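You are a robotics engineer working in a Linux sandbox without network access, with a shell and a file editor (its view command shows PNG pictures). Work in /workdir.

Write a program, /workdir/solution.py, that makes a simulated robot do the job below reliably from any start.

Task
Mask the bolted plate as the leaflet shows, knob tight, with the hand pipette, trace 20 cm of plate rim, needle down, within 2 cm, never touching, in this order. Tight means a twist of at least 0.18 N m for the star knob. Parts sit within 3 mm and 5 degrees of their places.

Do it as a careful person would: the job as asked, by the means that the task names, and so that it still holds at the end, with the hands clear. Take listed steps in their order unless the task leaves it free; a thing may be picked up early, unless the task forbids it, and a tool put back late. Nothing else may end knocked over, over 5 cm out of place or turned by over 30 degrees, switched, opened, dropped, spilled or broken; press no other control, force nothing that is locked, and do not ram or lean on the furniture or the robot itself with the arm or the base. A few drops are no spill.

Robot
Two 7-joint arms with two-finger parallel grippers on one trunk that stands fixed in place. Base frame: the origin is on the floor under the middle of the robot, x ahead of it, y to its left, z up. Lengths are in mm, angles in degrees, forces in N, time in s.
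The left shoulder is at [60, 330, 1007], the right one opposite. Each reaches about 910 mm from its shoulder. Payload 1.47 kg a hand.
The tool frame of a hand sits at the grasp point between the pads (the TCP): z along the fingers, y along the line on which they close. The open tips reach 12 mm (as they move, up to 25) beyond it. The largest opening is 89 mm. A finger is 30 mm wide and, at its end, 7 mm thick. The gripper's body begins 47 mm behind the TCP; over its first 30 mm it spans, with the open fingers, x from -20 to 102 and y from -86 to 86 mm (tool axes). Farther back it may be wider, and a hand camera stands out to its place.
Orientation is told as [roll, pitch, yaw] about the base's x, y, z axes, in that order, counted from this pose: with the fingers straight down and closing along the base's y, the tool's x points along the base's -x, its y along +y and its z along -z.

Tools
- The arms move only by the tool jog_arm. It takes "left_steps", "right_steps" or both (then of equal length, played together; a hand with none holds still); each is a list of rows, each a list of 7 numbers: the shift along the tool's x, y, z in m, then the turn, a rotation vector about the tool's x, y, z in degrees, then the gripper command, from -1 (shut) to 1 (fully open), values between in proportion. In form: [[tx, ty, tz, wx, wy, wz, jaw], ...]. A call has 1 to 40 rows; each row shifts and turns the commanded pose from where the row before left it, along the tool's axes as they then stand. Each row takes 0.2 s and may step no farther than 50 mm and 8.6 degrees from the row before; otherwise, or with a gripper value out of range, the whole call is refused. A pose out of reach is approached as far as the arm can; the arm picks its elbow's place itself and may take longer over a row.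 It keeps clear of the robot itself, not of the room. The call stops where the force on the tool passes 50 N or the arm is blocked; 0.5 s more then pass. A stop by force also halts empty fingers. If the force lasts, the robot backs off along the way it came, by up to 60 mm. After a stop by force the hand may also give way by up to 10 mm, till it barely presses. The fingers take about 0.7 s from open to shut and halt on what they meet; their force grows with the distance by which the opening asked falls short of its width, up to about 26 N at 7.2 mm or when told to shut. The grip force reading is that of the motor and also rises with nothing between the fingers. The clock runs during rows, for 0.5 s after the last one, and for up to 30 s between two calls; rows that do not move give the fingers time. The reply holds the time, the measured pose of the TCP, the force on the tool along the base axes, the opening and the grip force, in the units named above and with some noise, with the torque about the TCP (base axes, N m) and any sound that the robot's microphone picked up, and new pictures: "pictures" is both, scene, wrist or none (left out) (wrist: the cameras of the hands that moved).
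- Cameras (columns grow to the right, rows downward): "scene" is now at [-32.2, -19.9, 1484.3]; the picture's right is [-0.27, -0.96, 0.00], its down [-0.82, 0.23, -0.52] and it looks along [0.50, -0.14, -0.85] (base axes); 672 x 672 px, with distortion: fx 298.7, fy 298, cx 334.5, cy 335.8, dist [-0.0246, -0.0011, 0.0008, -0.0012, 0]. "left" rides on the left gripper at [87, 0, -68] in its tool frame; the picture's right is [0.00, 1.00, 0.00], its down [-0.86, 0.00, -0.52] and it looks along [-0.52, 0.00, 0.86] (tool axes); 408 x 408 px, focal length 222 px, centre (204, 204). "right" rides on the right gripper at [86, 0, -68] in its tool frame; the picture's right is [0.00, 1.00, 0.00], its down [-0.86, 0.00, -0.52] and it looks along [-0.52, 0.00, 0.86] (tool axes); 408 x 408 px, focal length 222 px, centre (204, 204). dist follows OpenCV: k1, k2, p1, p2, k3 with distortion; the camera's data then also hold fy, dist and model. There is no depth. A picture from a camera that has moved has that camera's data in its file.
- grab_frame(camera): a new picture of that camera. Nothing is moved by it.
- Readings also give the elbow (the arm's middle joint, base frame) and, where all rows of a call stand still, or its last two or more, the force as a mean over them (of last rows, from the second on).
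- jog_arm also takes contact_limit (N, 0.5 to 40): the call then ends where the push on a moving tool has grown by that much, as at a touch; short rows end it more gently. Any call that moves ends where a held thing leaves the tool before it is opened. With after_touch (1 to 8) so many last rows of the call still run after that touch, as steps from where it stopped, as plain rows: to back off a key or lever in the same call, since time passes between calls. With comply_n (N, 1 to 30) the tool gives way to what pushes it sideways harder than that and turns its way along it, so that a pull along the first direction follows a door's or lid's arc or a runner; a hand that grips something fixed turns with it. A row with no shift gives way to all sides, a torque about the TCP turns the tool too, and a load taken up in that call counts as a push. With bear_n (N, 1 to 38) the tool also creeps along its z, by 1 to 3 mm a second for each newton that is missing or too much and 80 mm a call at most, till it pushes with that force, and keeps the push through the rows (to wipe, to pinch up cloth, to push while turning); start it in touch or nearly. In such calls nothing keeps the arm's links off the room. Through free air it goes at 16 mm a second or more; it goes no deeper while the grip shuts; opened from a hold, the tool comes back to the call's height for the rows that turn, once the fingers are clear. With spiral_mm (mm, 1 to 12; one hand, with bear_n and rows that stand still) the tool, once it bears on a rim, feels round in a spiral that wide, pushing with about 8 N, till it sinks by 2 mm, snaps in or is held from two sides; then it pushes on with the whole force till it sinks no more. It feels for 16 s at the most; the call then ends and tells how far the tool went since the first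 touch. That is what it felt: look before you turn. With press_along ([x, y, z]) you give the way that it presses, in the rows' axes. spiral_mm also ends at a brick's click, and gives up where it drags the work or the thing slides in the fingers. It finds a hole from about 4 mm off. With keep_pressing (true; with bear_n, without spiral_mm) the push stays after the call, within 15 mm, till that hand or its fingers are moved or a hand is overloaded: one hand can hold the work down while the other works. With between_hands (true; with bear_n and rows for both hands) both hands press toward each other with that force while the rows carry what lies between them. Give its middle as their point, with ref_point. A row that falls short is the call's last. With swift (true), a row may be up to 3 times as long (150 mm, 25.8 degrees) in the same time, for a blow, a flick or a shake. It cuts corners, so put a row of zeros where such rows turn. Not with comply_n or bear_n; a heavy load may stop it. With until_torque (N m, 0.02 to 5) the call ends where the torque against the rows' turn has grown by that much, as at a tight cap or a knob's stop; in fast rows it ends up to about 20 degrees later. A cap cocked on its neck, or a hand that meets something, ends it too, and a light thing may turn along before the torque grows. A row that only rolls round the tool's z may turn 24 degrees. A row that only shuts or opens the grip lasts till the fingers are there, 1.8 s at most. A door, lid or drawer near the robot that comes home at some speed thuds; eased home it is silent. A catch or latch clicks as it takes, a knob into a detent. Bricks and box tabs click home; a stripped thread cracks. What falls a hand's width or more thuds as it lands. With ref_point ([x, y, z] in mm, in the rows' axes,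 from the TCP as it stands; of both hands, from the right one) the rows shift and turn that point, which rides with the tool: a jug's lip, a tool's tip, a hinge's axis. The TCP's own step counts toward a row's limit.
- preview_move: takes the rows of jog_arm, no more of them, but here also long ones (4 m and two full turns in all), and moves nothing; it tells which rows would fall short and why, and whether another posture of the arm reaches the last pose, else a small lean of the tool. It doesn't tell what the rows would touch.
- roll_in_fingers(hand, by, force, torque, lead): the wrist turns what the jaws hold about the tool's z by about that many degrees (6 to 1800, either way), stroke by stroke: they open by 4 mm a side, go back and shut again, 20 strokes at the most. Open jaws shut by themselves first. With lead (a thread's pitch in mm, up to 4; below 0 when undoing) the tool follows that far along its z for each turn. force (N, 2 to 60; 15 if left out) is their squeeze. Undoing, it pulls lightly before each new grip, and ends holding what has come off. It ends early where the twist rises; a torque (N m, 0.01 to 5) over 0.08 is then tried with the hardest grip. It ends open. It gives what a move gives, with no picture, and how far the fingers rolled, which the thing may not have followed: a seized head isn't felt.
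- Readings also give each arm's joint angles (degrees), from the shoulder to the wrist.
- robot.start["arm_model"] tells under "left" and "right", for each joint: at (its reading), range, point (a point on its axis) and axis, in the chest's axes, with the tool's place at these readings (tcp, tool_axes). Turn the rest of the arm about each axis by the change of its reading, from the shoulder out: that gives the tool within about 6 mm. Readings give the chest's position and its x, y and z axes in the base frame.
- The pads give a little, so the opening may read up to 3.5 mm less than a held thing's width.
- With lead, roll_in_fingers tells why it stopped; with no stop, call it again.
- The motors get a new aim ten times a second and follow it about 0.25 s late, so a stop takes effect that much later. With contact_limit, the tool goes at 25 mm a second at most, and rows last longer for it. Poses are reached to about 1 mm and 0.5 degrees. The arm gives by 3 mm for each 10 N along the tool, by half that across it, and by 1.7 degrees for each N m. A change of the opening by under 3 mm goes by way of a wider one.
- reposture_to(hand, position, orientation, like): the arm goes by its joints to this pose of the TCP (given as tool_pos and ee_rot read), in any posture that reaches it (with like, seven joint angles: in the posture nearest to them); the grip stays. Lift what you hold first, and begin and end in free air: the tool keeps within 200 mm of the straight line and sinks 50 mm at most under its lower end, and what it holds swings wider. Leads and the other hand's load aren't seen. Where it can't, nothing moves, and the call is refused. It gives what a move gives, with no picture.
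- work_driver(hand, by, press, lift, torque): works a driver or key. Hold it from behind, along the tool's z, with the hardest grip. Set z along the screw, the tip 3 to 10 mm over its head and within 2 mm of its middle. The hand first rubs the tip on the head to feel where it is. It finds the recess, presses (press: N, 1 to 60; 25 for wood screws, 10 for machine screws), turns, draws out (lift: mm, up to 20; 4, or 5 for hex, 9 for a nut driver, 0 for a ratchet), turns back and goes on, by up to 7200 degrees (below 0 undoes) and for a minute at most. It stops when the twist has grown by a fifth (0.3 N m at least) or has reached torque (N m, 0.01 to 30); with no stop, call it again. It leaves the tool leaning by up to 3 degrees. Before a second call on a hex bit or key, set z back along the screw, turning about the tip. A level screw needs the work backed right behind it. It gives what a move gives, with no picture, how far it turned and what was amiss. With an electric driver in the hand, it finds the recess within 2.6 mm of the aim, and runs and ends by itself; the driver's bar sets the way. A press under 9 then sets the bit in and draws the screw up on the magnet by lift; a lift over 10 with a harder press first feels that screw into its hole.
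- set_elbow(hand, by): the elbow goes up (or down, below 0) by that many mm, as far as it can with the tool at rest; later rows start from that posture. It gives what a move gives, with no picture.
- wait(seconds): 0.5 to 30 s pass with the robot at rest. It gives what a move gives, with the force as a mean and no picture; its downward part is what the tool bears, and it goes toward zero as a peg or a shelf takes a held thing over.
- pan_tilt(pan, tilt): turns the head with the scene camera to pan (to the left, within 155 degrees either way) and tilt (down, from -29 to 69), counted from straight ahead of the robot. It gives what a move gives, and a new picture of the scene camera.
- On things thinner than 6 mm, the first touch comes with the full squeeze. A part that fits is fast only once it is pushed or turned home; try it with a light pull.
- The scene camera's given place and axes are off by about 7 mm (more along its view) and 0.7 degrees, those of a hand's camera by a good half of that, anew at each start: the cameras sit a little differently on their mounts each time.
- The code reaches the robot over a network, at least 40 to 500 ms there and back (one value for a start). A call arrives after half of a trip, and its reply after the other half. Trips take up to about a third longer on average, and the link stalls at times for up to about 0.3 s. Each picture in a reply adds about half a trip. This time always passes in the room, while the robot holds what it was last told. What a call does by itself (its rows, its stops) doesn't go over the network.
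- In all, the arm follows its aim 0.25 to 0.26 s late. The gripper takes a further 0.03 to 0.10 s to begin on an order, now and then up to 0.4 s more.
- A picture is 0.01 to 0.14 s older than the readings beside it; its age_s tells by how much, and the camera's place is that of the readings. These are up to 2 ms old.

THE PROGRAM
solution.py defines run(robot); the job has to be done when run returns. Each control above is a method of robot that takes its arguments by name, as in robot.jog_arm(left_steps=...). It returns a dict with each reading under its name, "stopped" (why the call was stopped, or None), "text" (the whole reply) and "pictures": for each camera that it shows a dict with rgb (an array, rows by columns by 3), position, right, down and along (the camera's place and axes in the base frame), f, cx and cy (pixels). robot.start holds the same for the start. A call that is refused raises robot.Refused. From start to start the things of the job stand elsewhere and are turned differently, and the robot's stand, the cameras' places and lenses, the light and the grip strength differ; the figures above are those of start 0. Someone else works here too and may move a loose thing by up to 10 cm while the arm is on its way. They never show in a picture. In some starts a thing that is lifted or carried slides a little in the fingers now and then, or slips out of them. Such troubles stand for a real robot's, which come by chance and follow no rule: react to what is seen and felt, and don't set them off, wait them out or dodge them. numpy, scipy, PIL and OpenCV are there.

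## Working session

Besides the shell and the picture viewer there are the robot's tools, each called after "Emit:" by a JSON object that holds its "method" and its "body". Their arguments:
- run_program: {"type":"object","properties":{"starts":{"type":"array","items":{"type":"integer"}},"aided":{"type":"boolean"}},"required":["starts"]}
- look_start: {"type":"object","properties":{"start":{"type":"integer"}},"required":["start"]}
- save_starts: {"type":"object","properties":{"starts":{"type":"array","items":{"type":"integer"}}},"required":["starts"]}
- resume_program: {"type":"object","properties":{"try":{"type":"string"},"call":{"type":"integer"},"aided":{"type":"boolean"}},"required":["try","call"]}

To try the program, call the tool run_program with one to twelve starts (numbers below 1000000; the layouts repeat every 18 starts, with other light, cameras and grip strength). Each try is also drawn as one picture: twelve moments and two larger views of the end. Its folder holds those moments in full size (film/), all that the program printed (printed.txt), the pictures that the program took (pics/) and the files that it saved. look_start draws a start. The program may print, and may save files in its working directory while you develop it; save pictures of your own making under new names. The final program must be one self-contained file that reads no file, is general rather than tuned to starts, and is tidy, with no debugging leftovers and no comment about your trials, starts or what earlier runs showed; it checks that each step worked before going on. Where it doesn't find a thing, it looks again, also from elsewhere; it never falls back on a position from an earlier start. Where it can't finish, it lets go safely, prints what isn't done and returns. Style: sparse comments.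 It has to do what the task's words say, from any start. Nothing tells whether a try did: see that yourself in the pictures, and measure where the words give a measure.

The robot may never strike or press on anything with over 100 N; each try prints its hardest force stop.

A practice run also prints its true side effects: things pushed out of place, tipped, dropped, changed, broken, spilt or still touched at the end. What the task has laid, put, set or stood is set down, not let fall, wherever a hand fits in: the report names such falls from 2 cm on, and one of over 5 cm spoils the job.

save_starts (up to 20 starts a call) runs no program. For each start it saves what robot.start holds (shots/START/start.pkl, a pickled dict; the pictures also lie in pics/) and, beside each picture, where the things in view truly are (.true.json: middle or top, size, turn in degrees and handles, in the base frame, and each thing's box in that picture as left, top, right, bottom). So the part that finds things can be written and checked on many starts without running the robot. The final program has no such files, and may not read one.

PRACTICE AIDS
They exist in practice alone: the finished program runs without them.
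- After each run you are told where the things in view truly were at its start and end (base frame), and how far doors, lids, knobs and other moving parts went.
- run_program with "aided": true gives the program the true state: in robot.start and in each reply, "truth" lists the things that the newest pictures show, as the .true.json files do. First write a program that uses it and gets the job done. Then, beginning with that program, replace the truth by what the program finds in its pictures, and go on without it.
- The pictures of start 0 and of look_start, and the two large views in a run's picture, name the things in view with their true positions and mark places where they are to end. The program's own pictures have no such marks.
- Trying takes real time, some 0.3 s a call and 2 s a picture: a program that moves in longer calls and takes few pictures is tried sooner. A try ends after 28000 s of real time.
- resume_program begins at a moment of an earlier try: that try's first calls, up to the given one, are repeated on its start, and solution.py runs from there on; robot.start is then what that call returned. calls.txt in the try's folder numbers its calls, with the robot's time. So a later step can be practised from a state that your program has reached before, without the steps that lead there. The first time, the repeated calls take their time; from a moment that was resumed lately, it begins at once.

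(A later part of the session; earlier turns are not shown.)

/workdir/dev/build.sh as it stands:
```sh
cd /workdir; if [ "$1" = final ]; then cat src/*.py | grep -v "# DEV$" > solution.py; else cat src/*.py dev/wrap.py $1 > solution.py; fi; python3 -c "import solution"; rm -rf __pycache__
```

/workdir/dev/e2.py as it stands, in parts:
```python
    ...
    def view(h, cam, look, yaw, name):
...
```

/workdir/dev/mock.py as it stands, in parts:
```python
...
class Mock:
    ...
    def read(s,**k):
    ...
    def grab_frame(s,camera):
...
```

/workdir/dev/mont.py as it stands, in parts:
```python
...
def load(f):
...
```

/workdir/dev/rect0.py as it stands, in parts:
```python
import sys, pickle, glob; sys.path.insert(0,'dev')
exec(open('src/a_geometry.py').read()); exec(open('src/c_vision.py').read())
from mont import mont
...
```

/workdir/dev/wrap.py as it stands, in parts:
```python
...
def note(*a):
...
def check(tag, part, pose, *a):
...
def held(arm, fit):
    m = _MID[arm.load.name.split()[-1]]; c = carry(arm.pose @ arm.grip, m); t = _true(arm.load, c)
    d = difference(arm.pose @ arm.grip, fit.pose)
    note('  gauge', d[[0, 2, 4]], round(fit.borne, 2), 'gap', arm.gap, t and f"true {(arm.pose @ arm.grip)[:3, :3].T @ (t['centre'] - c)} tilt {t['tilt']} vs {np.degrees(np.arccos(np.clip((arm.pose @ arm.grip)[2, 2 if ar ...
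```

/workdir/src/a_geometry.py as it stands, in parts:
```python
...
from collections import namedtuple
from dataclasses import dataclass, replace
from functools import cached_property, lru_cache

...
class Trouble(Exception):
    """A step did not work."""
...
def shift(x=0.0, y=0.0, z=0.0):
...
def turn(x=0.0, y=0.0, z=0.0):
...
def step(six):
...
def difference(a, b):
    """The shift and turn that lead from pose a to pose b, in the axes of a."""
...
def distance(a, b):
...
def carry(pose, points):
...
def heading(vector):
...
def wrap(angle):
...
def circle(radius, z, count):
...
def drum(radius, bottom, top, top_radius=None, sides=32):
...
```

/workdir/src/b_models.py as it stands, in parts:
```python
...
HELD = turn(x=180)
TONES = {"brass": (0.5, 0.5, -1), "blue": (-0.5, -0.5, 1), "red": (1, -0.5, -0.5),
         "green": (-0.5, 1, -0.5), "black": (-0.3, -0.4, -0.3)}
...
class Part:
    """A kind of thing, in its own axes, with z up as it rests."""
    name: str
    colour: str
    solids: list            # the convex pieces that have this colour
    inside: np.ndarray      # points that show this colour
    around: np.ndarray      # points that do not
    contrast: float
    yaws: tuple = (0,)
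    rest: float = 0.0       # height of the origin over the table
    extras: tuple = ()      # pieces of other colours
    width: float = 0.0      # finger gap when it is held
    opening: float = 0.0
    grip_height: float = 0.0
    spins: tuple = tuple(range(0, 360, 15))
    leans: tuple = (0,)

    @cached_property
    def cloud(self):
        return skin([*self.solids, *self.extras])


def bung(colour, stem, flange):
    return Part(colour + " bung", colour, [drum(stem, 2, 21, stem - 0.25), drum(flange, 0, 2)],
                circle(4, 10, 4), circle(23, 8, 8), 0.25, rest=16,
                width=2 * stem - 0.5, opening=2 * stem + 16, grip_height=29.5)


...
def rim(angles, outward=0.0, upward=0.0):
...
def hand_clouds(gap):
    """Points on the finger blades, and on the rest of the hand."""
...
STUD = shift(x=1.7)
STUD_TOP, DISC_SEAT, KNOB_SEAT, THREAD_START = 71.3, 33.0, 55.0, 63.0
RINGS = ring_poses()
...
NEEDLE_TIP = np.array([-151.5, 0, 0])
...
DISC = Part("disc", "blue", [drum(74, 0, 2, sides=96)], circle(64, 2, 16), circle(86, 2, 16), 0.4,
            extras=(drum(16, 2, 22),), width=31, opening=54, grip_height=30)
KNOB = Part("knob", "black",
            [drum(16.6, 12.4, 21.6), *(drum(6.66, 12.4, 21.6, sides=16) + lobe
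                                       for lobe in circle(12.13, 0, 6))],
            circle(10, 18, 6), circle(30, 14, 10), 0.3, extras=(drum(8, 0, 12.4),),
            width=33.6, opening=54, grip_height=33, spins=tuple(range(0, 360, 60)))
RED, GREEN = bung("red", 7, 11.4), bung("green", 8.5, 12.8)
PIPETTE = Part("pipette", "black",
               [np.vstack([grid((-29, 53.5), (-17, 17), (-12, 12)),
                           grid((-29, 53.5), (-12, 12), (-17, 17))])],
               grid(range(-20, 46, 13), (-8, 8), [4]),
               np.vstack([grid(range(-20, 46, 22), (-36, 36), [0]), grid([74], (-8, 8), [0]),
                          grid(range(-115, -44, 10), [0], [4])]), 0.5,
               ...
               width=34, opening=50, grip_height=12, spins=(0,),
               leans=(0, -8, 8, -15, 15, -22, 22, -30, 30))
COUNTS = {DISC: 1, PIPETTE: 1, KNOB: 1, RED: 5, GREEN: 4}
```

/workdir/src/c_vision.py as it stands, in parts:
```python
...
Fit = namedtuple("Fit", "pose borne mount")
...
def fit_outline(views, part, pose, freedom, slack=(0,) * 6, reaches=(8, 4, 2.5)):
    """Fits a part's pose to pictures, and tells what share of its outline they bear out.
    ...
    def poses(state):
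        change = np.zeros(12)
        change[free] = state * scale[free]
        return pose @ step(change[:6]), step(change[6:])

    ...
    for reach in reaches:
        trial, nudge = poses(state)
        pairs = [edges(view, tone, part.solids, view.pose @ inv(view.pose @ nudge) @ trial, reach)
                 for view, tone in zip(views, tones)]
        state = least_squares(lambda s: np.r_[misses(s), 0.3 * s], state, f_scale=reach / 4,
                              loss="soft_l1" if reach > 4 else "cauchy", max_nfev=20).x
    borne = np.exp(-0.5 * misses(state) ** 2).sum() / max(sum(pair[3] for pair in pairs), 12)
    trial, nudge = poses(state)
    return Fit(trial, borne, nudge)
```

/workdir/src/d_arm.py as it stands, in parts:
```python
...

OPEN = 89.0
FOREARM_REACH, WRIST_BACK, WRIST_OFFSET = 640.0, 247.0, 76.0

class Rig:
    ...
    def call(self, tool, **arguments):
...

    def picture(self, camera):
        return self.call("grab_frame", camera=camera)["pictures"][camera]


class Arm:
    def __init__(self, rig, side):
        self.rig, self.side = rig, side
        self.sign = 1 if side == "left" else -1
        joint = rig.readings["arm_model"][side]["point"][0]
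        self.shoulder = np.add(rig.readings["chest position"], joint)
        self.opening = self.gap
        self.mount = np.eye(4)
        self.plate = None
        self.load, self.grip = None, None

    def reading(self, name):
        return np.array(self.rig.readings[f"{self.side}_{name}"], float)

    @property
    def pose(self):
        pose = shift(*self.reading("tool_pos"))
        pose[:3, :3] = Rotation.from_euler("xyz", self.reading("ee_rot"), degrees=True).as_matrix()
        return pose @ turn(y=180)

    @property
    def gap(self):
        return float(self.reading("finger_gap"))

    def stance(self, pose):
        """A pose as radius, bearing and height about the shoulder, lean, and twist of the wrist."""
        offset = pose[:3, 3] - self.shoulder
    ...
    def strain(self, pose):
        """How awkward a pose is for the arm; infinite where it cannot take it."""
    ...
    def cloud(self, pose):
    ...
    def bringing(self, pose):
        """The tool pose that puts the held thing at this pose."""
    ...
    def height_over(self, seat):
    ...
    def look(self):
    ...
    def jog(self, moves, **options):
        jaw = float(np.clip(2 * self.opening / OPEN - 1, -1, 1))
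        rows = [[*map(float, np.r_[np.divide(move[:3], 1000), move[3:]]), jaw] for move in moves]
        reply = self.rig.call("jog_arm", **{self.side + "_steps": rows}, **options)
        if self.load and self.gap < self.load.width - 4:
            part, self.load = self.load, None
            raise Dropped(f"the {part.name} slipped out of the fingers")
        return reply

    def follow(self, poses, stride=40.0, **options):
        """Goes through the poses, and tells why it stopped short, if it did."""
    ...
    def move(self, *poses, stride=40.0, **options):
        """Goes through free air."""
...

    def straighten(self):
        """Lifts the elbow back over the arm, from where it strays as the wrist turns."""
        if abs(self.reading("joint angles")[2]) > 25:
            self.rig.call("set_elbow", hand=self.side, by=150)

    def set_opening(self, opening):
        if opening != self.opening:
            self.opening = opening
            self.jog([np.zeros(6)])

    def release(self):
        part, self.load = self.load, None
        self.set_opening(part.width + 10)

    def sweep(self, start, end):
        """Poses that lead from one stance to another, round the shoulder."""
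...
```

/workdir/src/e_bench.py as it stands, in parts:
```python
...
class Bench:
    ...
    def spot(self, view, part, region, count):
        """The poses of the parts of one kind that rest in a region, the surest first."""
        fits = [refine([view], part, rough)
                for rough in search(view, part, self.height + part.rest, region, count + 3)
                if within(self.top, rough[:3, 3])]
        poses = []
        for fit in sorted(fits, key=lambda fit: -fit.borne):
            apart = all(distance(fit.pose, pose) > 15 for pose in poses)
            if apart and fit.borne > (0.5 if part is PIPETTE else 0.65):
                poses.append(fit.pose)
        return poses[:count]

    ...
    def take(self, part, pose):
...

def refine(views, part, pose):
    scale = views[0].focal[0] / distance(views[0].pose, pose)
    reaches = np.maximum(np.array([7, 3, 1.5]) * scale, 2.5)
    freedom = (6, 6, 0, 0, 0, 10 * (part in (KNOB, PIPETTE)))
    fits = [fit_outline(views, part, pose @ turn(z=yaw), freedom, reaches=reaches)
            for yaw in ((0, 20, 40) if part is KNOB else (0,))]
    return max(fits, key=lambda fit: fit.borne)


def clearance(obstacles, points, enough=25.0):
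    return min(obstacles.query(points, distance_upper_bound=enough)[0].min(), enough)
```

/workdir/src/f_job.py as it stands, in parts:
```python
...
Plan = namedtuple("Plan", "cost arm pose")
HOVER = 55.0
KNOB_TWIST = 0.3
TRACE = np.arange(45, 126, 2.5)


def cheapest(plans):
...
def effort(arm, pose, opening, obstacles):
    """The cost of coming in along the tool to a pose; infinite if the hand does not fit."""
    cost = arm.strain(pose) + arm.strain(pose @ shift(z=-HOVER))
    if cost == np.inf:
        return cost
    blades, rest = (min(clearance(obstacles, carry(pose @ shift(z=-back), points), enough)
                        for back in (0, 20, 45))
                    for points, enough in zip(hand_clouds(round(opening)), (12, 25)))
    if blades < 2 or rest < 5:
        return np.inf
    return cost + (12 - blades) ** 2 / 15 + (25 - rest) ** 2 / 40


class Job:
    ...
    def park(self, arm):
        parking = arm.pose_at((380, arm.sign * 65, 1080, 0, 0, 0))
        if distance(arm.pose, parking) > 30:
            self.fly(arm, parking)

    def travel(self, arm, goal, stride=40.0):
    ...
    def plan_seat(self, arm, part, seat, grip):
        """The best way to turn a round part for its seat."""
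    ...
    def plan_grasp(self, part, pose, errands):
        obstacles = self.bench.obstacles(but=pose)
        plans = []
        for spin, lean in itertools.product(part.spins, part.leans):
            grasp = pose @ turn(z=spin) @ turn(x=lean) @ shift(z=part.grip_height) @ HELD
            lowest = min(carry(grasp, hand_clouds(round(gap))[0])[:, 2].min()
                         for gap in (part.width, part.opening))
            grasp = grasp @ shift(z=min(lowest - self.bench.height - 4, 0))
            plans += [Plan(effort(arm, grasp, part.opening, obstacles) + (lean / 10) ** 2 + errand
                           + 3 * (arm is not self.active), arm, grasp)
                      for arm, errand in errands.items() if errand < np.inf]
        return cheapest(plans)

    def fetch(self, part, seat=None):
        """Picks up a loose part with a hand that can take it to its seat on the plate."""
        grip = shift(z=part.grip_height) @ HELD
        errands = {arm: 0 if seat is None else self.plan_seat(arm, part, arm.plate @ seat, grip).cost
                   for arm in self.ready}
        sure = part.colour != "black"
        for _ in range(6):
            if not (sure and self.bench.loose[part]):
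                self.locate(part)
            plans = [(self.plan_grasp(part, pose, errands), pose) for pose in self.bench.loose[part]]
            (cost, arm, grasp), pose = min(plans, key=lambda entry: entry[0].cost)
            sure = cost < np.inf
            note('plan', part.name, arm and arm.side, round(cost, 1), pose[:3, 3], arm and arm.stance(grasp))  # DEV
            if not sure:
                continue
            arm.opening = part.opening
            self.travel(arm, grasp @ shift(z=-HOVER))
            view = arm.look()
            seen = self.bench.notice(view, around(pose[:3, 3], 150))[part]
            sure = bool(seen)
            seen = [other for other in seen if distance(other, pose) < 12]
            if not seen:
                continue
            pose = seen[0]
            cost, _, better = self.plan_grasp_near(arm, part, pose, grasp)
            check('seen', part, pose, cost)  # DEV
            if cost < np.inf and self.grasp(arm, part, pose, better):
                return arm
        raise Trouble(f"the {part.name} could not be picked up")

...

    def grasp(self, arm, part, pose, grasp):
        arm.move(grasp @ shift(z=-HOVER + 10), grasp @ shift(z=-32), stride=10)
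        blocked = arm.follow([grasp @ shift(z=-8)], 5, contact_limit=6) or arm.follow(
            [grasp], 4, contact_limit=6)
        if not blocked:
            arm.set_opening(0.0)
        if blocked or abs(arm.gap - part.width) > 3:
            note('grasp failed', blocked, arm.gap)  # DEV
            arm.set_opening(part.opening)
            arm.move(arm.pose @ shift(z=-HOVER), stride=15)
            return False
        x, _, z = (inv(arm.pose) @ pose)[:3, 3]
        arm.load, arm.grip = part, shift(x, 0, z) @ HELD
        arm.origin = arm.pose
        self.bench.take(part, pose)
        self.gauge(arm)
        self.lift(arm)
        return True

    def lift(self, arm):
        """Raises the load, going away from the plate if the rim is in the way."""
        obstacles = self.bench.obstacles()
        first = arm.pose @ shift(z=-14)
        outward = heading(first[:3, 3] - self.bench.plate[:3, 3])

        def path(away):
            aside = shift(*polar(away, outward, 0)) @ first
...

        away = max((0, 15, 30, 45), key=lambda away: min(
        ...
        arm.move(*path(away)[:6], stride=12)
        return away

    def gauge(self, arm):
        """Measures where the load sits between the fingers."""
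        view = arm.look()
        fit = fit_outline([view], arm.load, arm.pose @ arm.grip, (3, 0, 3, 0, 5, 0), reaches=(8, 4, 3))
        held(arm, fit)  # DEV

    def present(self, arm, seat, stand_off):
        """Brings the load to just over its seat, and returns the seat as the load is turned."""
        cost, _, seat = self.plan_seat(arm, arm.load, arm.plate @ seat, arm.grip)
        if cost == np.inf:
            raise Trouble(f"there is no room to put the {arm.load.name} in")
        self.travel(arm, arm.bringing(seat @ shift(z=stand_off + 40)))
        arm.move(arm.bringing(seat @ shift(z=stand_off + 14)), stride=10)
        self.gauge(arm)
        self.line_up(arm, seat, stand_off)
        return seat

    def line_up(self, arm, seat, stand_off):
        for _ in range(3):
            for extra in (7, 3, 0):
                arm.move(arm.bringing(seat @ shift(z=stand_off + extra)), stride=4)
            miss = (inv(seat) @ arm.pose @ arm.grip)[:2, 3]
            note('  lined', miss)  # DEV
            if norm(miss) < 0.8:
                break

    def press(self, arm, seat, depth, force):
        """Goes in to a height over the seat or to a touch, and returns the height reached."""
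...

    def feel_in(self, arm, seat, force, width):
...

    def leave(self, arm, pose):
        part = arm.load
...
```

View /workdir/dev/o.png

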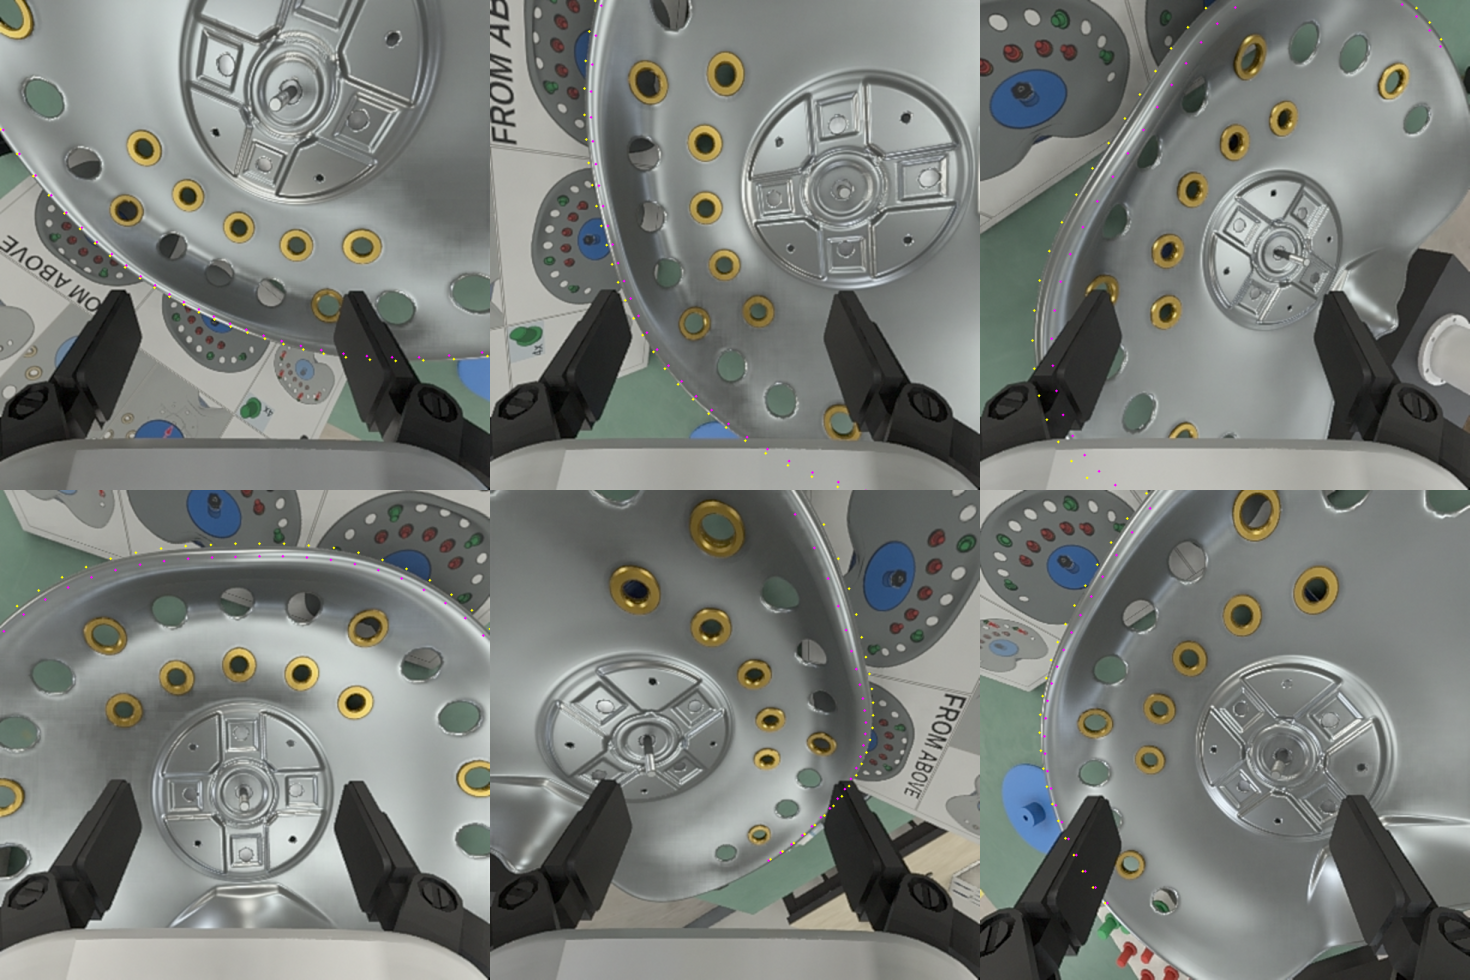

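```bash
cd /workdir && cat > dev/sub.py <<'E'
def sub(f,a,b):
    f='/workdir/src/'+f if '/' not in f else f
    s=open(f).read(); assert s.count(a)==1,(f,a[:60],s.count(a)); open(f,'w').write(s.replace(a,b))
def cut(f,a,z,b):
    """replace from a up to (not including) z"""
    f='/workdir/src/'+f if '/' not in f else f
    s=open(f).read(); assert s.count(a)==1,(f,a[:60],s.count(a)); i=s.index(a); j=s.index(z,i+1) if z else len(s); open(f,'w').write(s[:i]+b+s[j:])
E
python3 - <<'E'
import sys; sys.path.insert(0,'dev')
from sub import *
sub('a_geometry.py','from functools import cached_property, lru_cache','from functools import cached_property, lru_cache, partial')
sub('b_models.py','"red": (1, -0.5, -0.5)','"red": (1, -1.2, 0.2)')
sub('b_models.py','''    leans: tuple = (0,)
''','''    leans: tuple = (0,)
    play: tuple = (0.3, 0, 3, 0, 4, 0)  # how far a picture may move it between the fingers
''')
sub('b_models.py','''*self.extras])

''','''*self.extras])

    @cached_property
    def middle(self):
        return shift(z=(self.cloud[:, 2].min() + self.cloud[:, 2].max()) / 2)

''')
sub('b_models.py','''    return Part(colour + " bung", colour, [drum(stem, 2, 21, stem - 0.25), drum(flange, 0, 2)],
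                circle(4, 10, 4), circle(23, 8, 8), 0.25, rest=16,
''','''    solids = [drum(stem, 2, 21, stem - 0.25), drum(flange, 0, 2), drum(stem - 3, -10.7, -6, stem)]
    return Part(colour + " bung", colour, solids, circle(4, 10, 4), circle(23, 8, 8), 0.25, rest=16,
''')
sub('b_models.py','''opening=54, grip_height=30)''','''opening=54, grip_height=30,
            play=(2, 0, 3, 0, 4, 0))''')
sub('b_models.py','''-22, 22, -30, 30))''','''-22, 22, -30, 30), play=(3, 0, 2, 0, 4, 0))''')
sub('c_vision.py','''        return pose @ step(change[:6]), step(change[6:])''','''        return pose @ part.middle @ step(change[:6]) @ inv(part.middle), step(change[6:])''')
sub('c_vision.py','''    return Fit(trial, borne, nudge)

''','''    return Fit(trial, borne, nudge)


def fit_held(view, part, pose):
    """Fits the pose of a part between the fingers, where it may have slid down and tipped."""
    centre = pose @ part.middle
    down = -pose[2, :3] * [1, 0, 1] - [0, 0, part is not PIPETTE]
    down /= max(norm(down), 0.1)

    def merit(fit):
        change = difference(centre, fit.pose @ part.middle)
        slide = max(change[:3] @ down, 0)
        return (fit.borne - 0.004 * slide - 0.015 * norm(change[:3] - slide * down)
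                - 0.008 * abs(change[4]))

    fits = []
    for slide, tip in itertools.product((0, 4, 8, 12, 16), (0, -6, 6)):
        guess = centre @ shift(*slide * down) @ turn(y=tip) @ inv(part.middle)
        fits.append(fit_outline([view], part, guess, part.play, reaches=(7, 4, 2.5)))
        if merit(fits[-1]) > 0.8:
            break
    return max(fits, key=merit)

''')
sub('d_arm.py','self.load, self.grip = None, None','self.load = self.grip = self.origin = None')
cut('d_arm.py','    def straighten','    def set_opening','''    def straighten(self):
        """Brings the elbow back over the arm, from where it strays as the wrist turns."""
        stray = abs(self.reading("joint angles")[2])
        if stray > 60 and self.pose[2, 3] < ALOFT:
            self.move(shift(z=ALOFT - self.pose[2, 3]) @ self.pose)
        if stray > 20 and self.pose[2, 3] > ALOFT - 10:
            like = [-self.sign * self.stance(self.pose)[1], 0, 0, *self.reading("joint angles")[3:]]
            with suppress(Trouble):
                self.rig.call("reposture_to", hand=self.side, like=list(map(float, like)),
                              position=self.reading("tool_pos").tolist(),
                              orientation=self.reading("ee_rot").tolist())
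        elif stray > 35:
            self.rig.call("set_elbow", hand=self.side, by=150)

''')
sub('d_arm.py','OPEN = 89.0\n','OPEN, ALOFT = 89.0, 1080.0\n')
sub('a_geometry.py','from dataclasses','from contextlib import suppress\nfrom dataclasses')
cut('e_bench.py','def refine','def clearance','''def refine(view, part, pose, freedom=(6, 6, 0, 0, 0)):
    scale = view.focal[0] / distance(view.pose, pose)
    reaches = np.maximum(np.array([7, 3, 1.5]) * scale, 2.5)
    freedom = (*freedom, 10 * (part in (KNOB, PIPETTE)))
    fits = [fit_outline([view], part, pose @ turn(z=yaw), freedom, reaches=reaches)
            for yaw in ((0, 20, -20) if part is KNOB else (0,))]
    return max(fits, key=lambda fit: fit.borne)


''')
sub('e_bench.py','refine([view], part, rough)','refine(view, part, rough)')
f='f_job.py'
sub(f,'TRACE = np.arange(45, 126, 2.5)\n','TRACE_LENGTH = 280.0\nNEEDLE_OUT, NEEDLE_UP = 7.0, 8.5\n')
sub(f,'(12, 25)))','(12, 20)))')
sub(f,'''    if blades < 2 or rest < 5:
        return np.inf
    return cost + (12 - blades) ** 2 / 15 + (25 - rest) ** 2 / 40
''','''    if blades < 2 or rest < 4:
        return np.inf
    return cost + (12 - blades) ** 2 / 15 + (20 - rest) ** 2 / 25
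''')
sub(f,'(lean / 10) ** 2','(lean / 7) ** 2')
sub(f,'arm.sign * 65, 1080,','arm.sign * 65, ALOFT,')
sub(f,'''        grip = shift(z=part.grip_height) @ HELD
''','''        if self.active.load is part:
            return self.active
        grip = shift(z=part.grip_height) @ HELD
''')
cut(f,'    def grasp(self','    def lift','''    def grasp(self, arm, part, pose, grasp):
        """Goes down on a part and grips it, unless it has been moved meanwhile."""
        arm.move(grasp @ shift(z=-HOVER + 10), stride=10)
        if not arm.follow([grasp @ shift(z=-8), grasp], 5, contact_limit=6):
            fit = refine(arm.look(), part, pose)
            x, y, z = (inv(arm.pose) @ fit.pose)[:3, 3]
            check('close', part, fit.pose, 100 * fit.borne, x, y)  # DEV
            if fit.borne > 0.4 and np.hypot(x, y) < 4:
                arm.set_opening(0.0)
                if abs(arm.gap / part.width - 1) < 0.2:
                    arm.load, arm.grip = part, shift(x, 0, z) @ HELD
                    arm.origin = arm.pose @ arm.grip
                    self.bench.take(part, pose)
                    self.lift(arm)
                    return True
        note('grasp failed', arm.gap)  # DEV
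        arm.set_opening(part.opening)
        arm.move(arm.pose @ shift(z=-HOVER), stride=15)
        return False

''')
sub(f,'''        return away
''','')
cut(f,'    def gauge(self','    def press','''    def gauge(self, arm):
        """Measures where the load sits between the fingers, in case it has slid."""
        fit = fit_held(arm.look(), arm.load, arm.pose @ arm.grip)
        held(arm, fit)  # DEV
        change = difference(arm.pose @ arm.grip, fit.pose)
        if fit.borne > 0.45 and (norm(change[:3]) > 2 or norm(change[3:]) > 2.5):
            arm.grip = inv(arm.pose) @ fit.pose

    def present(self, arm, place, stand_off):
        """Brings the load to just over its seat, and returns the seat as the load is turned."""
        cost, _, seat = self.plan_seat(arm, arm.load, arm.plate @ place, arm.grip)
        if cost == np.inf:
            raise Trouble(f"there is no room to put the {arm.load.name} in")
        self.travel(arm, arm.bringing(seat @ shift(z=stand_off + 35)))
        self.gauge(arm)
        for _ in range(3):
            for extra in (8, 3, 0):
                arm.move(arm.bringing(seat @ shift(z=stand_off + extra)), stride=4, contact_limit=10)
            miss = (inv(seat) @ arm.pose @ arm.grip)[:2, 3]
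            note('  lined', miss)  # DEV
            if norm(miss) < 0.8:
                break
        return seat

''')
cut(f,'    def leave(self',None,'''    def withdraw(self, arm, seat, why):
        arm.move(arm.bringing(seat @ shift(z=arm.height_over(seat) + HOVER)), stride=8)
        raise Trouble(why)

    def leave(self, arm, part, seat):
        """Lets go and backs off, and returns the part's pose as it is then seen."""
        arm.release()
        arm.move(arm.pose @ shift(z=-HOVER), stride=12)
        fit = refine(arm.look(), part, seat, (0.3, 0.3, 5, 0, 0))
        note('  left', part.name, round(fit.borne, 2), (inv(seat) @ fit.pose)[:3, 3])  # DEV
        return fit.pose

    def put_back(self, arm):
        part = arm.load
        if part is None:
            return
        self.travel(arm, arm.bringing(arm.origin @ shift(z=HOVER)), 25)
        self.gauge(arm)
        arm.move(arm.bringing(arm.origin @ shift(z=20)), stride=12)
        self.press(arm, arm.origin, -8, 5)
        self.bench.loose[part].append(arm.origin)
        arm.release()
        arm.move(arm.pose @ shift(z=-HOVER), stride=12)

    # The steps

    def fit_disc(self):
        place = STUD @ shift(z=DISC_SEAT)
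        arm = self.fetch(DISC, place)
        seat = self.present(arm, place, STUD_TOP - DISC_SEAT + 4)
        height = self.press(arm, seat, -4, 5)
        if height > 3:
            height = self.feel_in(arm, seat, 8, 5)
        if height > 3:
            self.withdraw(arm, seat, "the disc did not go down the stud")
        self.bench.fitted.append((DISC, seat))
        self.leave(arm, DISC, seat)

    def fit_knob(self):
        place = STUD @ shift(z=KNOB_SEAT)
        arm = self.fetch(KNOB, place)
        seat = self.present(arm, place, STUD_TOP - KNOB_SEAT + 4)
        start = THREAD_START - KNOB_SEAT
        height = self.press(arm, seat, start - 3, 8)
        if height > start + 2.5:
            height = self.feel_in(arm, seat, 8, 4)
        if height > start + 2.5:
            self.withdraw(arm, seat, "the knob did not find the thread")
        self.bench.fitted.append((KNOB, seat))
        hold = seat @ shift(z=start + KNOB.grip_height) @ HELD
        if norm(difference(arm.pose, hold)) > 3.5:
            arm.release()
            arm.move(hold, stride=4)
        arm.load = None
        for _ in range(4):
            reply = self.rig.call("roll_in_fingers", hand=arm.side, by=1200, lead=1.25, torque=KNOB_TWIST)
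            note('  roll', reply.get('fingers rolled'), reply['stopped'], (inv(seat) @ arm.pose)[:3, 3])  # DEV
            if reply["stopped"]:
                break
        self.leave(arm, KNOB, seat)

    def fit_bung(self, part, ring):
        arm = self.fetch(part, ring)
        seat = self.present(arm, ring, 14)
        self.rig.sounds.clear()
        height = self.press(arm, seat, -3, 9)
        if not self.rig.clicked and height > 2:
            self.feel_in(arm, seat, 10, 4)
        if not self.rig.clicked:
            self.press(arm, seat, -5, 16)
        if not self.rig.clicked:
            self.withdraw(arm, seat, "a bung did not click")
        self.bench.fitted.append((part, seat))
        self.leave(arm, part, seat)

    def plan_trace(self, arm):
        """Poses of the pipette that lead its needle along a stretch of the rim.

        The hand points along the rim as well as it can: a pipette that tips between the fingers
        then swings its needle along the rim, and not into it.
        """
        obstacles = self.bench.obstacles()
        tips = carry(arm.plate, rim(np.arange(-125, 126, 2.5), NEEDLE_OUT, NEEDLE_UP))
        tangents = heading(-arm.sign * gaussian_filter1d(tips, 4, axis=0, order=1, mode="nearest").T)
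        lengths = np.r_[0, np.cumsum(norm(np.diff(tips, axis=0), axis=1))]
        hand = carry(inv(arm.grip), hand_clouds(round(arm.gap))[1][::3])
        bulk = np.vstack([hand, PIPETTE.cloud[PIPETTE.cloud[:, 0] > -100][::5]])
        plans = []
        for slant in range(-60, 61, 15):
            poses = [shift(*tip) @ turn(z=tangent + slant) @ turn(y=-90) @ shift(*-NEEDLE_TIP)
                     for tip, tangent in zip(tips, tangents)]
            costs = np.repeat([arm.strain(arm.bringing(pose))
                               + (40 - clearance(obstacles, carry(pose, bulk), 40)) ** 2 / 40
                               for pose in poses[::2]], 2)
            for first, last in enumerate(np.searchsorted(lengths, lengths + TRACE_LENGTH)):
                if last < len(poses):
                    cost = costs[first:last + 1].max() + (slant / 20) ** 2
                    plans.append(Plan(cost, arm, poses[first:last + 1]))
        note('trace', cheapest(plans).cost, [carry(cheapest(plans).pose[i], NEEDLE_TIP) for i in (0, -1)], [round(heading(-cheapest(plans).pose[i][:, 2])) for i in (0, -1)])  # DEV
        return cheapest(plans).pose

    def trace(self):
        arm = self.fetch(PIPETTE)
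        poses = self.plan_trace(arm)
        self.travel(arm, arm.bringing(shift(z=40) @ poses[0]), 25)
        self.gauge(arm)
        for first in range(0, len(poses), 5):
            arm.move(*map(arm.bringing, poses[first:first + 5]), stride=10)
            self.gauge(arm)
        arm.move(shift(z=45) @ arm.pose, stride=15)

    def finish(self):
        for arm in self.arms:
            with suppress(Trouble):
                self.put_back(arm)
            with suppress(Trouble):
                self.park(arm)


def persevere(action, tries=4):
    for _ in range(tries - 1):
        try:
            return action()
        except Trouble as trouble:
            print(f"Trying again: {trouble}.")
            note('AGAIN', trouble)  # DEV
            PROXY.grab_frame(camera='left'), PROXY.grab_frame(camera='right')  # DEV
    return action()


def run(robot):
    job = Job(robot)
    steps = [("find the plate", job.survey), ("put the disc on", job.fit_disc),
             ("tighten the knob", job.fit_knob)]
    for number, ring in enumerate(RINGS):
        part = RED if number < COUNTS[RED] else GREEN
        steps.append((f"click a {part.name} into ring {number + 1}", partial(job.fit_bung, part, ring)))
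    steps += [("trace the rim", job.trace), ("put the pipette back", lambda: job.put_back(job.active))]
    try:
        while steps:
            persevere(steps[0][1])
            del steps[0]
    except Trouble as trouble:
        print(f"Stopped: {trouble}. Not done: {', '.join(name for name, _ in steps)}.")
    job.finish()
''')
sub('d_arm.py','''    def picture(self''','''    @property
    def clicked(self):
        return self.sounds[-1:] in (["snap"], ["click"])

    def picture(self''')
sub('d_arm.py','''        part, self.load = self.load, None
        self.set_opening(part.width + 10)''','''        if self.load:
            self.load = None
            self.set_opening(self.gap + 10)''')
sub('f_job.py','''        self.leave(arm, KNOB, seat)''','''        arm.opening = arm.gap
        self.leave(arm, KNOB, seat)''')
sub('dev/wrap.py','''    note('  gauge', d[[0, 2, 4]], round(fit.borne, 2), 'gap', arm.gap, t and''','''    if arm.load is PIPETTE and t and t['tilt'] < 30:
        e = carry(arm.plate, rim(np.arange(0, 360, 0.25), 1.3)); tip = carry(fit.pose, NEEDLE_TIP); k = norm(e - tip, axis=1).argmin()
        note('   needle', tip, 'to edge', tip - e[k], 'true foot', t['foot_top_z'][0])
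    note('  gauge', d[[0, 2, 4]], round(fit.borne, 2), 'gap', arm.gap, t and''')
E
sed -i 's/round(\(fit.borne\), 2), (inv/round(\1, 2), (inv/' src/f_job.py; bash dev/build.sh; grep -n "def \|class " dev/mock.py | head -30; (timeout 500 python3 dev/mock.py 3 2>&1 | tail -12); grep '^\[' /tmp/mock3/log.txt | grep -E 'trace|needle|left |AGAIN' | cut -c1-170
```

```text
3:class Mock:
4:    class Refused(Exception): pass
5:    def __init__(s,start,seed=0):
20:    def read(s,**k):
24:    def floor(s,part,P):
33:    def jog_arm(s,left_steps=None,right_steps=None,contact_limit=None,**k):
53:    def roll_in_fingers(s,hand,by,**k):
57:    def set_elbow(s,**k): return s.read()
58:    def wait(s,**k): return s.read()
59:    def pan_tilt(s,**k): return s.grab_frame('scene')
60:    def grab_frame(s,camera):
66:        def fill(pts,col): cv2.fillConvexPoly(im,cv2.convexHull((((v.project(pts)+.5)*2-.5).clip(-9000,9000)*16).round().astype(np.int32)),col,shift=4)
71:        def draw(ths):
Trying again: no loose red bung was found.
Trying again: no loose red bung was found.
Trying again: the red bung could not be picked up.
Stopped: the red bung could not be picked up. Not done: click a red bung into ring 1, click a red bung into ring 2, click a red bung into ring 3, click a red bung into ring 4, click a red bung into ring 5, click a green bung into ring 6, click a green bung into ring 7, click a green bung into ring 8, click a green bung into ring 9, trace the rim, put the pipette back.
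cpu 116 sim 531.6 pics 125
3 lowest clearance 17.4
[6] calib left 0.97 [563.  -99.9 740. ] -0.11 [ 4.2 -5.2  0.9 -0.1 -0.1  0.1]
[13] plan disc left 7.6 [701.9 201.9 740.1] [654.6 -11.3 770.1   0.    0.   -3.7]
[17]   left disc 1.0 [0.1 0.1 0.3]
[22]   left knob 0.99 [0.6 0.  1.5]
[28] plan red bung left inf [411.7 283.5 756.1] [354.8  -7.5 785.6   0.    0.    7.5]
[37] AGAIN no loose red bung was found
[43] plan red bung left inf [411.7 283.5 756.1] [354.8  -7.5 785.6   0.    0.    7.5]
[48] plan red bung left inf [411.9 283.4 756.1] [354.9  -7.5 785.6   0.    0.    7.5]
[53] plan red bung left inf [411.8 283.5 756.1] [354.9  -7.5 785.6   0.    0.    7.5]
[58] plan red bung left inf [411.7 283.4 756.1] [354.8  -7.5 785.6   0.    0.    7.5]
[67] AGAIN no loose red bung was found
[73] plan red bung left inf [411.7 283.5 756.1] [354.8  -7.5 785.6   0.    0.    7.5]
[78] plan red bung left inf [411.8 283.5 756.1] [354.9  -7.5 785.6   0.    0.    7.5]
[83] plan red bung left inf [411.8 283.5 756.1] [354.8  -7.5 785.6   0.    0.    7.5]
[88] plan red bung left inf [411.9 283.4 756.1] [354.9  -7.5 785.6   0.    0.    7.5]
[93] plan red bung left inf [411.8 283.4 756.1] [354.9  -7.5 785.6   0.    0.    7.5]
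[98] plan red bung left inf [411.8 283.4 756.1] [354.9  -7.5 785.6   0.    0.    7.5]
[98] AGAIN the red bung could not be picked up
[100] plan red bung left inf [411.8 283.4 756.1] [354.9  -7.5 785.6   0.    0.    7.5]
[105] plan red bung left inf [411.7 283.5 756.1] [354.8  -7.5 785.6   0.    0.    7.5]
[110] plan red bung left inf [411.7 283.5 756.1] [354.8  -7.5 785.6   0.    0.    7.5]
[115] plan red bung left inf [411.8 283.4 756.1] [354.9  -7.5 785.6   0.    0.    7.5]
[120] plan red bung left inf [411.7 283.4 756.1] [354.8  -7.5 785.6   0.    0.    7.5]
[125] plan red bung left inf [411.8 283.4 756.1] [354.9  -7.5 785.6   0.    0.    7.5]
```

```bash
cd /workdir && sed -n 1,32p dev/mock.py | cut -c1-220; sed -n 60,100p dev/mock.py | cut -c1-220; python3 dev/mont.py 2 1 n /tmp/mock3/v_02{2,4}_*
```

```text
import sys, os; os.chdir('/workdir'); 
exec(open('/workdir/dev/lib.py').read()); exec(open('/workdir/dev/wrap.py').read())
class Mock:
    class Refused(Exception): pass
    def __init__(s,start,seed=0):
        s.rng=np.random.default_rng(seed); d=pickle.load(open(f'shots/{start%18}/start.pkl','rb')); s.d=d
        tr=json.load(open(f'shots/{start%18}/pics/000_scene.true.json'))['things']; s.things=[]; s.leaf=None
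        for t in tr:
            P=shift(*t['centre'][:2],740)@turn(z=t['yaw']+90); n=t['name']
            if 'disc' in n: s.things.append([DISC,P])
            if 'knob' in n: s.things.append([KNOB,P])
            if 'bung' in n: s.things.append([RED if t['size'][0]<24.5 else GREEN,P@shift(z=16)])
            if 'pipette' in n: s.things.append([PIPETTE,P@shift(48.5,0,17)])
            if 'plate' in n: s.plate=P
            if 'rack' in n: s.rack=P
            if 'leaflet' in n: s.leaf=P@shift(x=-96)
        s.pose={h:toolpose(d,h) for h in ('left','right')}; s.gap=dict(left=89.,right=89.); s.held={}; s.t=0; s.rolled=0
        s.err={h:step(s.rng.normal(size=6)*[2,2,2,.2,.2,.2]) for h in ('left','right','scene')}
        s.start={**d,**s.read()}; s.low=99; s.hook=lambda m,h:None; s.cloud=cKDTree(np.vstack([carry(s.plate,PLATE_CLOUD)]+([carry(s.leaf,EASEL_CLOUD)] if s.leaf is not None else [])))
    def read(s,**k):
        o=dict(stopped=None,time_s=round(s.t,1),pictures={}); 
        for h,T in s.pose.items(): o.update({h+'_tool_pos':T[:3,3].round(1).tolist(),h+'_ee_rot':Rotation.from_matrix((T@turn(y=180))[:3,:3]).as_euler('xyz',degrees=True).round(1).tolist(),h+'_finger_gap':s.gap[h],h+'_fo
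        return {**o,**k}
    def floor(s,part,P):
        L=inv(s.plate)@P
        if part is DISC and norm(L[:2,3])<8: return L[2,3]-DISC_SEAT,None
        if part is KNOB and norm(L[:2,3])<8: return L[2,3]-THREAD_START,None
        if part in (RED,GREEN):
            for r in RINGS:
                q=(inv(r)@L)[:3,3]
                if norm(q[:2])<8 and abs(q[2])<20: return (q[2],'snap') if norm(q[:2])<2 else (q[2]-10,None)
        return carry(P,part.cloud)[:,2].min()-740,None
    def grab_frame(s,camera):
        p=dict(s.d['pictures'][camera])
        if camera!='scene':
            C=shift(87,0,-68); C[:3,:3]=np.transpose([[0,1,0],[-.856,0,-.517],[-.517,0,.856]]); C=s.pose[camera]@C
            p.update(position=C[:3,3],right=C[:3,0],down=C[:3,1],along=C[:3,2])
        v=View(p,s.err[camera]); n=len(p['rgb']); im=np.full((n*2,n*2,3),(130,122,118),np.uint8)
        def fill(pts,col): cv2.fillConvexPoly(im,cv2.convexHull((((v.project(pts)+.5)*2-.5).clip(-9000,9000)*16).round().astype(np.int32)),col,shift=4)
        fill(carry(s.plate,grid(np.linspace(-215,470,20),np.linspace(-640,640,30),[0])),(90,130,105))
        if s.leaf is not None: fill(carry(s.leaf@BOARD,grid([0],(-210,210),(0,297))),(190,188,185))
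        fill(carry(s.rack,grid((-72,72),(-72,72),(0,16))),(180,178,175))
        COL=dict(blue=(50,100,200),black=(35,35,38),red=(170,40,40),green=(30,140,60))
        def draw(ths):
            for part,P in ths:
                for x in part.extras: fill(carry(P,x),(200,200,200) if part is PIPETTE else COL[part.colour])
                for x in part.solids: fill(carry(P,x),COL[part.colour])
        draw([t for t in s.things if t[1][2,3]<762]); fill(carry(s.plate,rim(np.arange(0,360,5))),(140,140,142))
        for x in PLATE.solids: fill(carry(s.plate,x),(190,145,50))
        draw(sorted([t for t in s.things if t[1][2,3]>=762],key=lambda t:t[1][2,3]))
        if camera!='scene':
            for x in hand_solids(s.gap[camera])[0]: fill(carry(s.pose[camera],x),(20,20,20))
        p['rgb']=cv2.GaussianBlur(cv2.resize(im,(n,n),interpolation=cv2.INTER_AREA),(0,0),.6)
        tr=[dict(name=a.name,centre=carry(P,_MID[a.name.split()[-1]]),tilt=0) for a,P in s.things]
        return s.read(pictures={camera:p},truth=tr)
if __name__=='__main__':
    for st in map(int,sys.argv[1:]):
        os.chdir('/workdir'); m=Mock(st,st); os.makedirs(f'/tmp/mock{st}',exist_ok=True); os.chdir(f'/tmp/mock{st}')
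        try: run(m)
        except Trouble as e: print('TROUBLE',e)
        print(st,'lowest clearance',round(m.low,1))
```

View /workdir/dev/o.png

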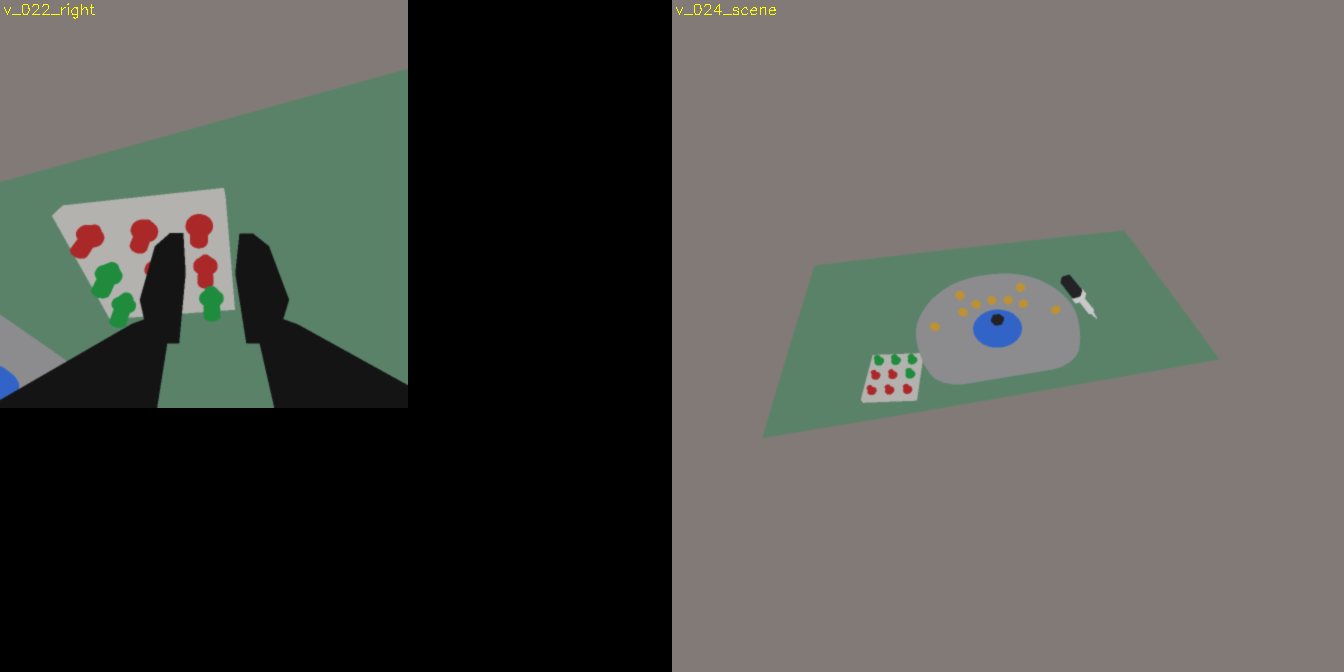

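```bash
cd /workdir && cat dev/t1.py | cut -c1-200; python3 dev/t1.py 'runs/011_*/v_000*' 2>&1 | cut -c1-200 | tail -30; sed -n 33,56p dev/mock.py | cut -c1-200; grep -n -A3 'left knob' /tmp/mock3/log.txt | cut -c1-150
```

```text
exec(open('/workdir/dev/lib.py').read())
ims=[]
for fn in sorted(glob.glob(sys.argv[1])):
    d=pickle.load(open(fn,'rb')); tr=d['truth']; st=d['st']
    T=lambda n:[t for t in tr if n in t['name']]
    def V(m):
        f,b=hand_solids(89); return View(d['pic'],m).without([carry(toolpose(st,h),x) for x in f+b[:1] for h in ('left','right')])
    v=V(np.eye(4)); t0=time.time(); out=fn[9:17]
    B=Bench(); B.find_fixtures(v); out+=f" plate {B.plate[:2,3]-T('plate')[0]['centre'][:2]} {time.time()-t0:.1f}s"
    P=shift(*T('plate')[0]['centre'][:2],740)
    # mount from the known plate
    m=inv(v.pose)@P@inv(B.plate)@v.pose
    f=fit_outline([V(m)],PLATE,P,(0,)*6,(8,8,15,.7,.7,.7),reaches=(3,2)); 
    m=m@f.mount; six=difference(np.eye(4),m); v=V(m); B.plate=P; B.find_furniture(v); L=B.leaflet
    out+=f' m{six}'
    tr+=[t for t in json.load(open('shots/%d/pics/000_scene.true.json'%(int(fn.split('start')[1].split('/')[0])%18)))['things'] if 'leaf' in t['name']]
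    if L is not None and T('leaf'): out+=f" leaf {carry(L,[96,0,0])[:2]-T('leaflet')[0]['centre'][:2]} {wrap(heading(L[:,0])-90-T('leaflet')[0]['yaw']):.0f}"
    w=B.beside_fixtures(v); items=[(PLATE,P)]
    for part,n,off in ((DISC,'disc',0),(PIPETTE,'pipette',-48),(KNOB,'knob',0),(RED,'bung',0),(GREEN,'bung',0)):
        c=B.spot(w,part,B.top); items+=[(part,p) for p in c]
        out+=f' {part.name[:3]} '+','.join(f"{min(norm(carry(p,[off,0,0])[:2]-t['centre'][:2]) for t in T(n)):.0f}" +f'/{refine([w],part,p).borne:.2f}' for p in c[:2])
    print(out,f'{time.time()-t0:.1f}s')
    im=overlay(w,items); cv2.polylines(im,[v.project(np.c_[B.top,[740]*4]).round().astype(np.int32)],True,(255,0,0)); ims.append(overlay(w,items,2)[400:840,600:1200])
mont(ims,3)
Traceback (most recent call last):
  File "/workdir/dev/t1.py", line 20, in <module>
    c=B.spot(w,part,B.top); items+=[(part,p) for p in c]
TypeError: Bench.spot() missing 1 required positional argument: 'count'
    def jog_arm(s,left_steps=None,right_steps=None,contact_limit=None,**k):
        h='left' if left_steps else 'right'; rows=left_steps or right_steps; assert len(rows)<=40
        s.t+=1
        for r in rows:
            assert norm(r[:3])<=.05 and norm(r[3:6])<=8.6 and abs(r[6])<=1,r
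            s.t+=.2; s.pose[h]=T=s.pose[h]@step(np.r_[np.multiply(r[:3],1000),r[3:6]]); g=(r[6]+1)*44.5
            if h in s.held:
                th,G=s.held[h]; th[1]=T@G
                if g>th[0].width: del s.held[h]; s.gap[h]=g
                elif contact_limit:
                    z,snd=s.floor(*th)
                    if z<0 and r[2]>0: s.pose[h]=T@shift(z=z); th[1]=s.pose[h]@G; return s.read(stopped='the force on the tool changed',heard=snd)
            else:
                s.gap[h]=g
                for th in s.things:
                    G=inv(T)@th[1]
                    if g<th[0].width and abs(G[0,3])<14 and abs(G[1,3])<9 and 0<G[2,3]<45: G[1,3]=0; s.held[h]=(th,G); s.gap[h]=th[0].width
            c=clearance(s.cloud,carry(T,hand_clouds(round(s.gap[h]))[1])); s.low=min(s.low,c)
            if s.hook(s,h): return s.read(stopped='a held thing left the tool')
        return s.read()
    def roll_in_fingers(s,hand,by,**k):
        if hand in s.held: s.knob=s.held.pop(hand)[0]
        d=min(by,2250-s.rolled); s.rolled+=d; s.pose[hand]=s.pose[hand]@shift(z=d/360*1.25); s.knob[1]=shift(z=-d/360*1.25)@s.knob[1]; s.gap[hand]=50
        return s.read(stopped='the twist at the wrist rose to the torque asked for' if d<by else None,**{'fingers rolled':d})
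82:[22]   left knob 0.99 [0.6 0.  1.5]
83-[22] plan red bung right 23.3 [402.1 282.6 756.1] [701.6  60.8 785.6   0.    0.  104.2]
84-jog_arm r 29  t 149.2 [402.3, 282.7, 840.8] [0.0, 0.0, -15.0] F [0, 0, 0] gap 30.0 q [0, 0, 0, 0, 0, 0, 0]  
85-PIC 22 right
```

```bash
cd /workdir && python3 -c "
import json
for t in json.load(open('shots/3/pics/000_scene.true.json'))['things']: print(t['name'][-6:],t['centre'],end='; ')"; echo; sed -n 83,100p /tmp/mock3/log.txt | cut -c1-150; grep -c . /tmp/mock3/log.txt; sed -n 1,30p /tmp/mock3/log.txt | grep '^\[' | cut -c1-150
```

```text
g disc [702.0, 202.0, 751.0]; r knob [471.0, -553.0, 752.0]; g bung [423.0, 269.0, 762.0]; g bung [416.0, 222.0, 762.0]; g bung [409.0, 174.0, 762.0]; g bung [470.0, 262.0, 762.0]; g bung [463.0, 215.0, 762.0]; g bung [457.0, 167.0, 762.0]; g bung [518.0, 256.0, 762.0]; g bung [511.0, 208.0, 762.0]; g bung [504.0, 161.0, 762.0]; ipette [658.0, -402.0, 757.0];  plate [563.0, -100.0, 791.0]; g rack [463.0, 215.0, 748.0]; 
[22] plan red bung right 23.3 [402.1 282.6 756.1] [701.6  60.8 785.6   0.    0.  104.2]
jog_arm r 29  t 149.2 [402.3, 282.7, 840.8] [0.0, 0.0, -15.0] F [0, 0, 0] gap 30.0 q [0, 0, 0, 0, 0, 0, 0]  
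PIC 22 right
jog_arm r 40  t 158.2 [356.3, -638.8, 1079.8] [-0.0, -0.0, 149.5] F [0, 0, 0] gap 30.0 q [0, 0, 0, 0, 0, 0, 0]  
jog_arm r 7  t 160.6 [220.0, -674.4, 1079.7] [0.0, -0.0, 115.0] F [0, 0, 0] gap 30.0 q [0, 0, 0, 0, 0, 0, 0]  
jog_arm l 15  t 164.6 [402.0, 282.6, 1005.9] [-0.0, 0.0, 172.1] F [0, 0, 0] gap 41.0 q [0, 0, 0, 0, 0, 0, 0]  
PIC 23 left
jog_arm l 15  t 168.6 [220.7, 674.4, 1080.2] [0.0, 0.0, -115.0] F [0, 0, 0] gap 41.0 q [0, 0, 0, 0, 0, 0, 0]  
PIC 24 scene
jog_arm l 15  t 172.6 [402.0, 282.5, 1005.9] [-0.0, 0.0, 172.1] F [0, 0, 0] gap 41.0 q [0, 0, 0, 0, 0, 0, 0]  
PIC 25 left
jog_arm l 13  t 176.2 [656.8, 247.7, 950.1] [-0.0, 0.0, 172.1] F [0, 0, 0] gap 41.0 q [0, 0, 0, 0, 0, 0, 0]  
PIC 26 left
jog_arm l 16  t 180.4 [393.5, 243.2, 946.8] [-0.0, 10.0, 165.5] F [0, 0, 0] gap 41.0 q [0, 0, 0, 0, 0, 0, 0]  
PIC 27 left
[28] plan red bung left inf [411.7 283.5 756.1] [354.8  -7.5 785.6   0.    0.    7.5]
jog_arm l 4  t 182.2 [411.7, 283.4, 1006.2] [-0.0, 0.0, 172.4] F [0, 0, 0] gap 41.0 q [0, 0, 0, 0, 0, 0, 0]  
PIC 28 left
308
[6] calib left 0.97 [563.  -99.9 740. ] -0.11 [ 4.2 -5.2  0.9 -0.1 -0.1  0.1]
[11] calib right 0.97 [563.  -99.9 740.1] -0.11 [-4.  -0.6 -1.6  0.6  0.   0. ]
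```

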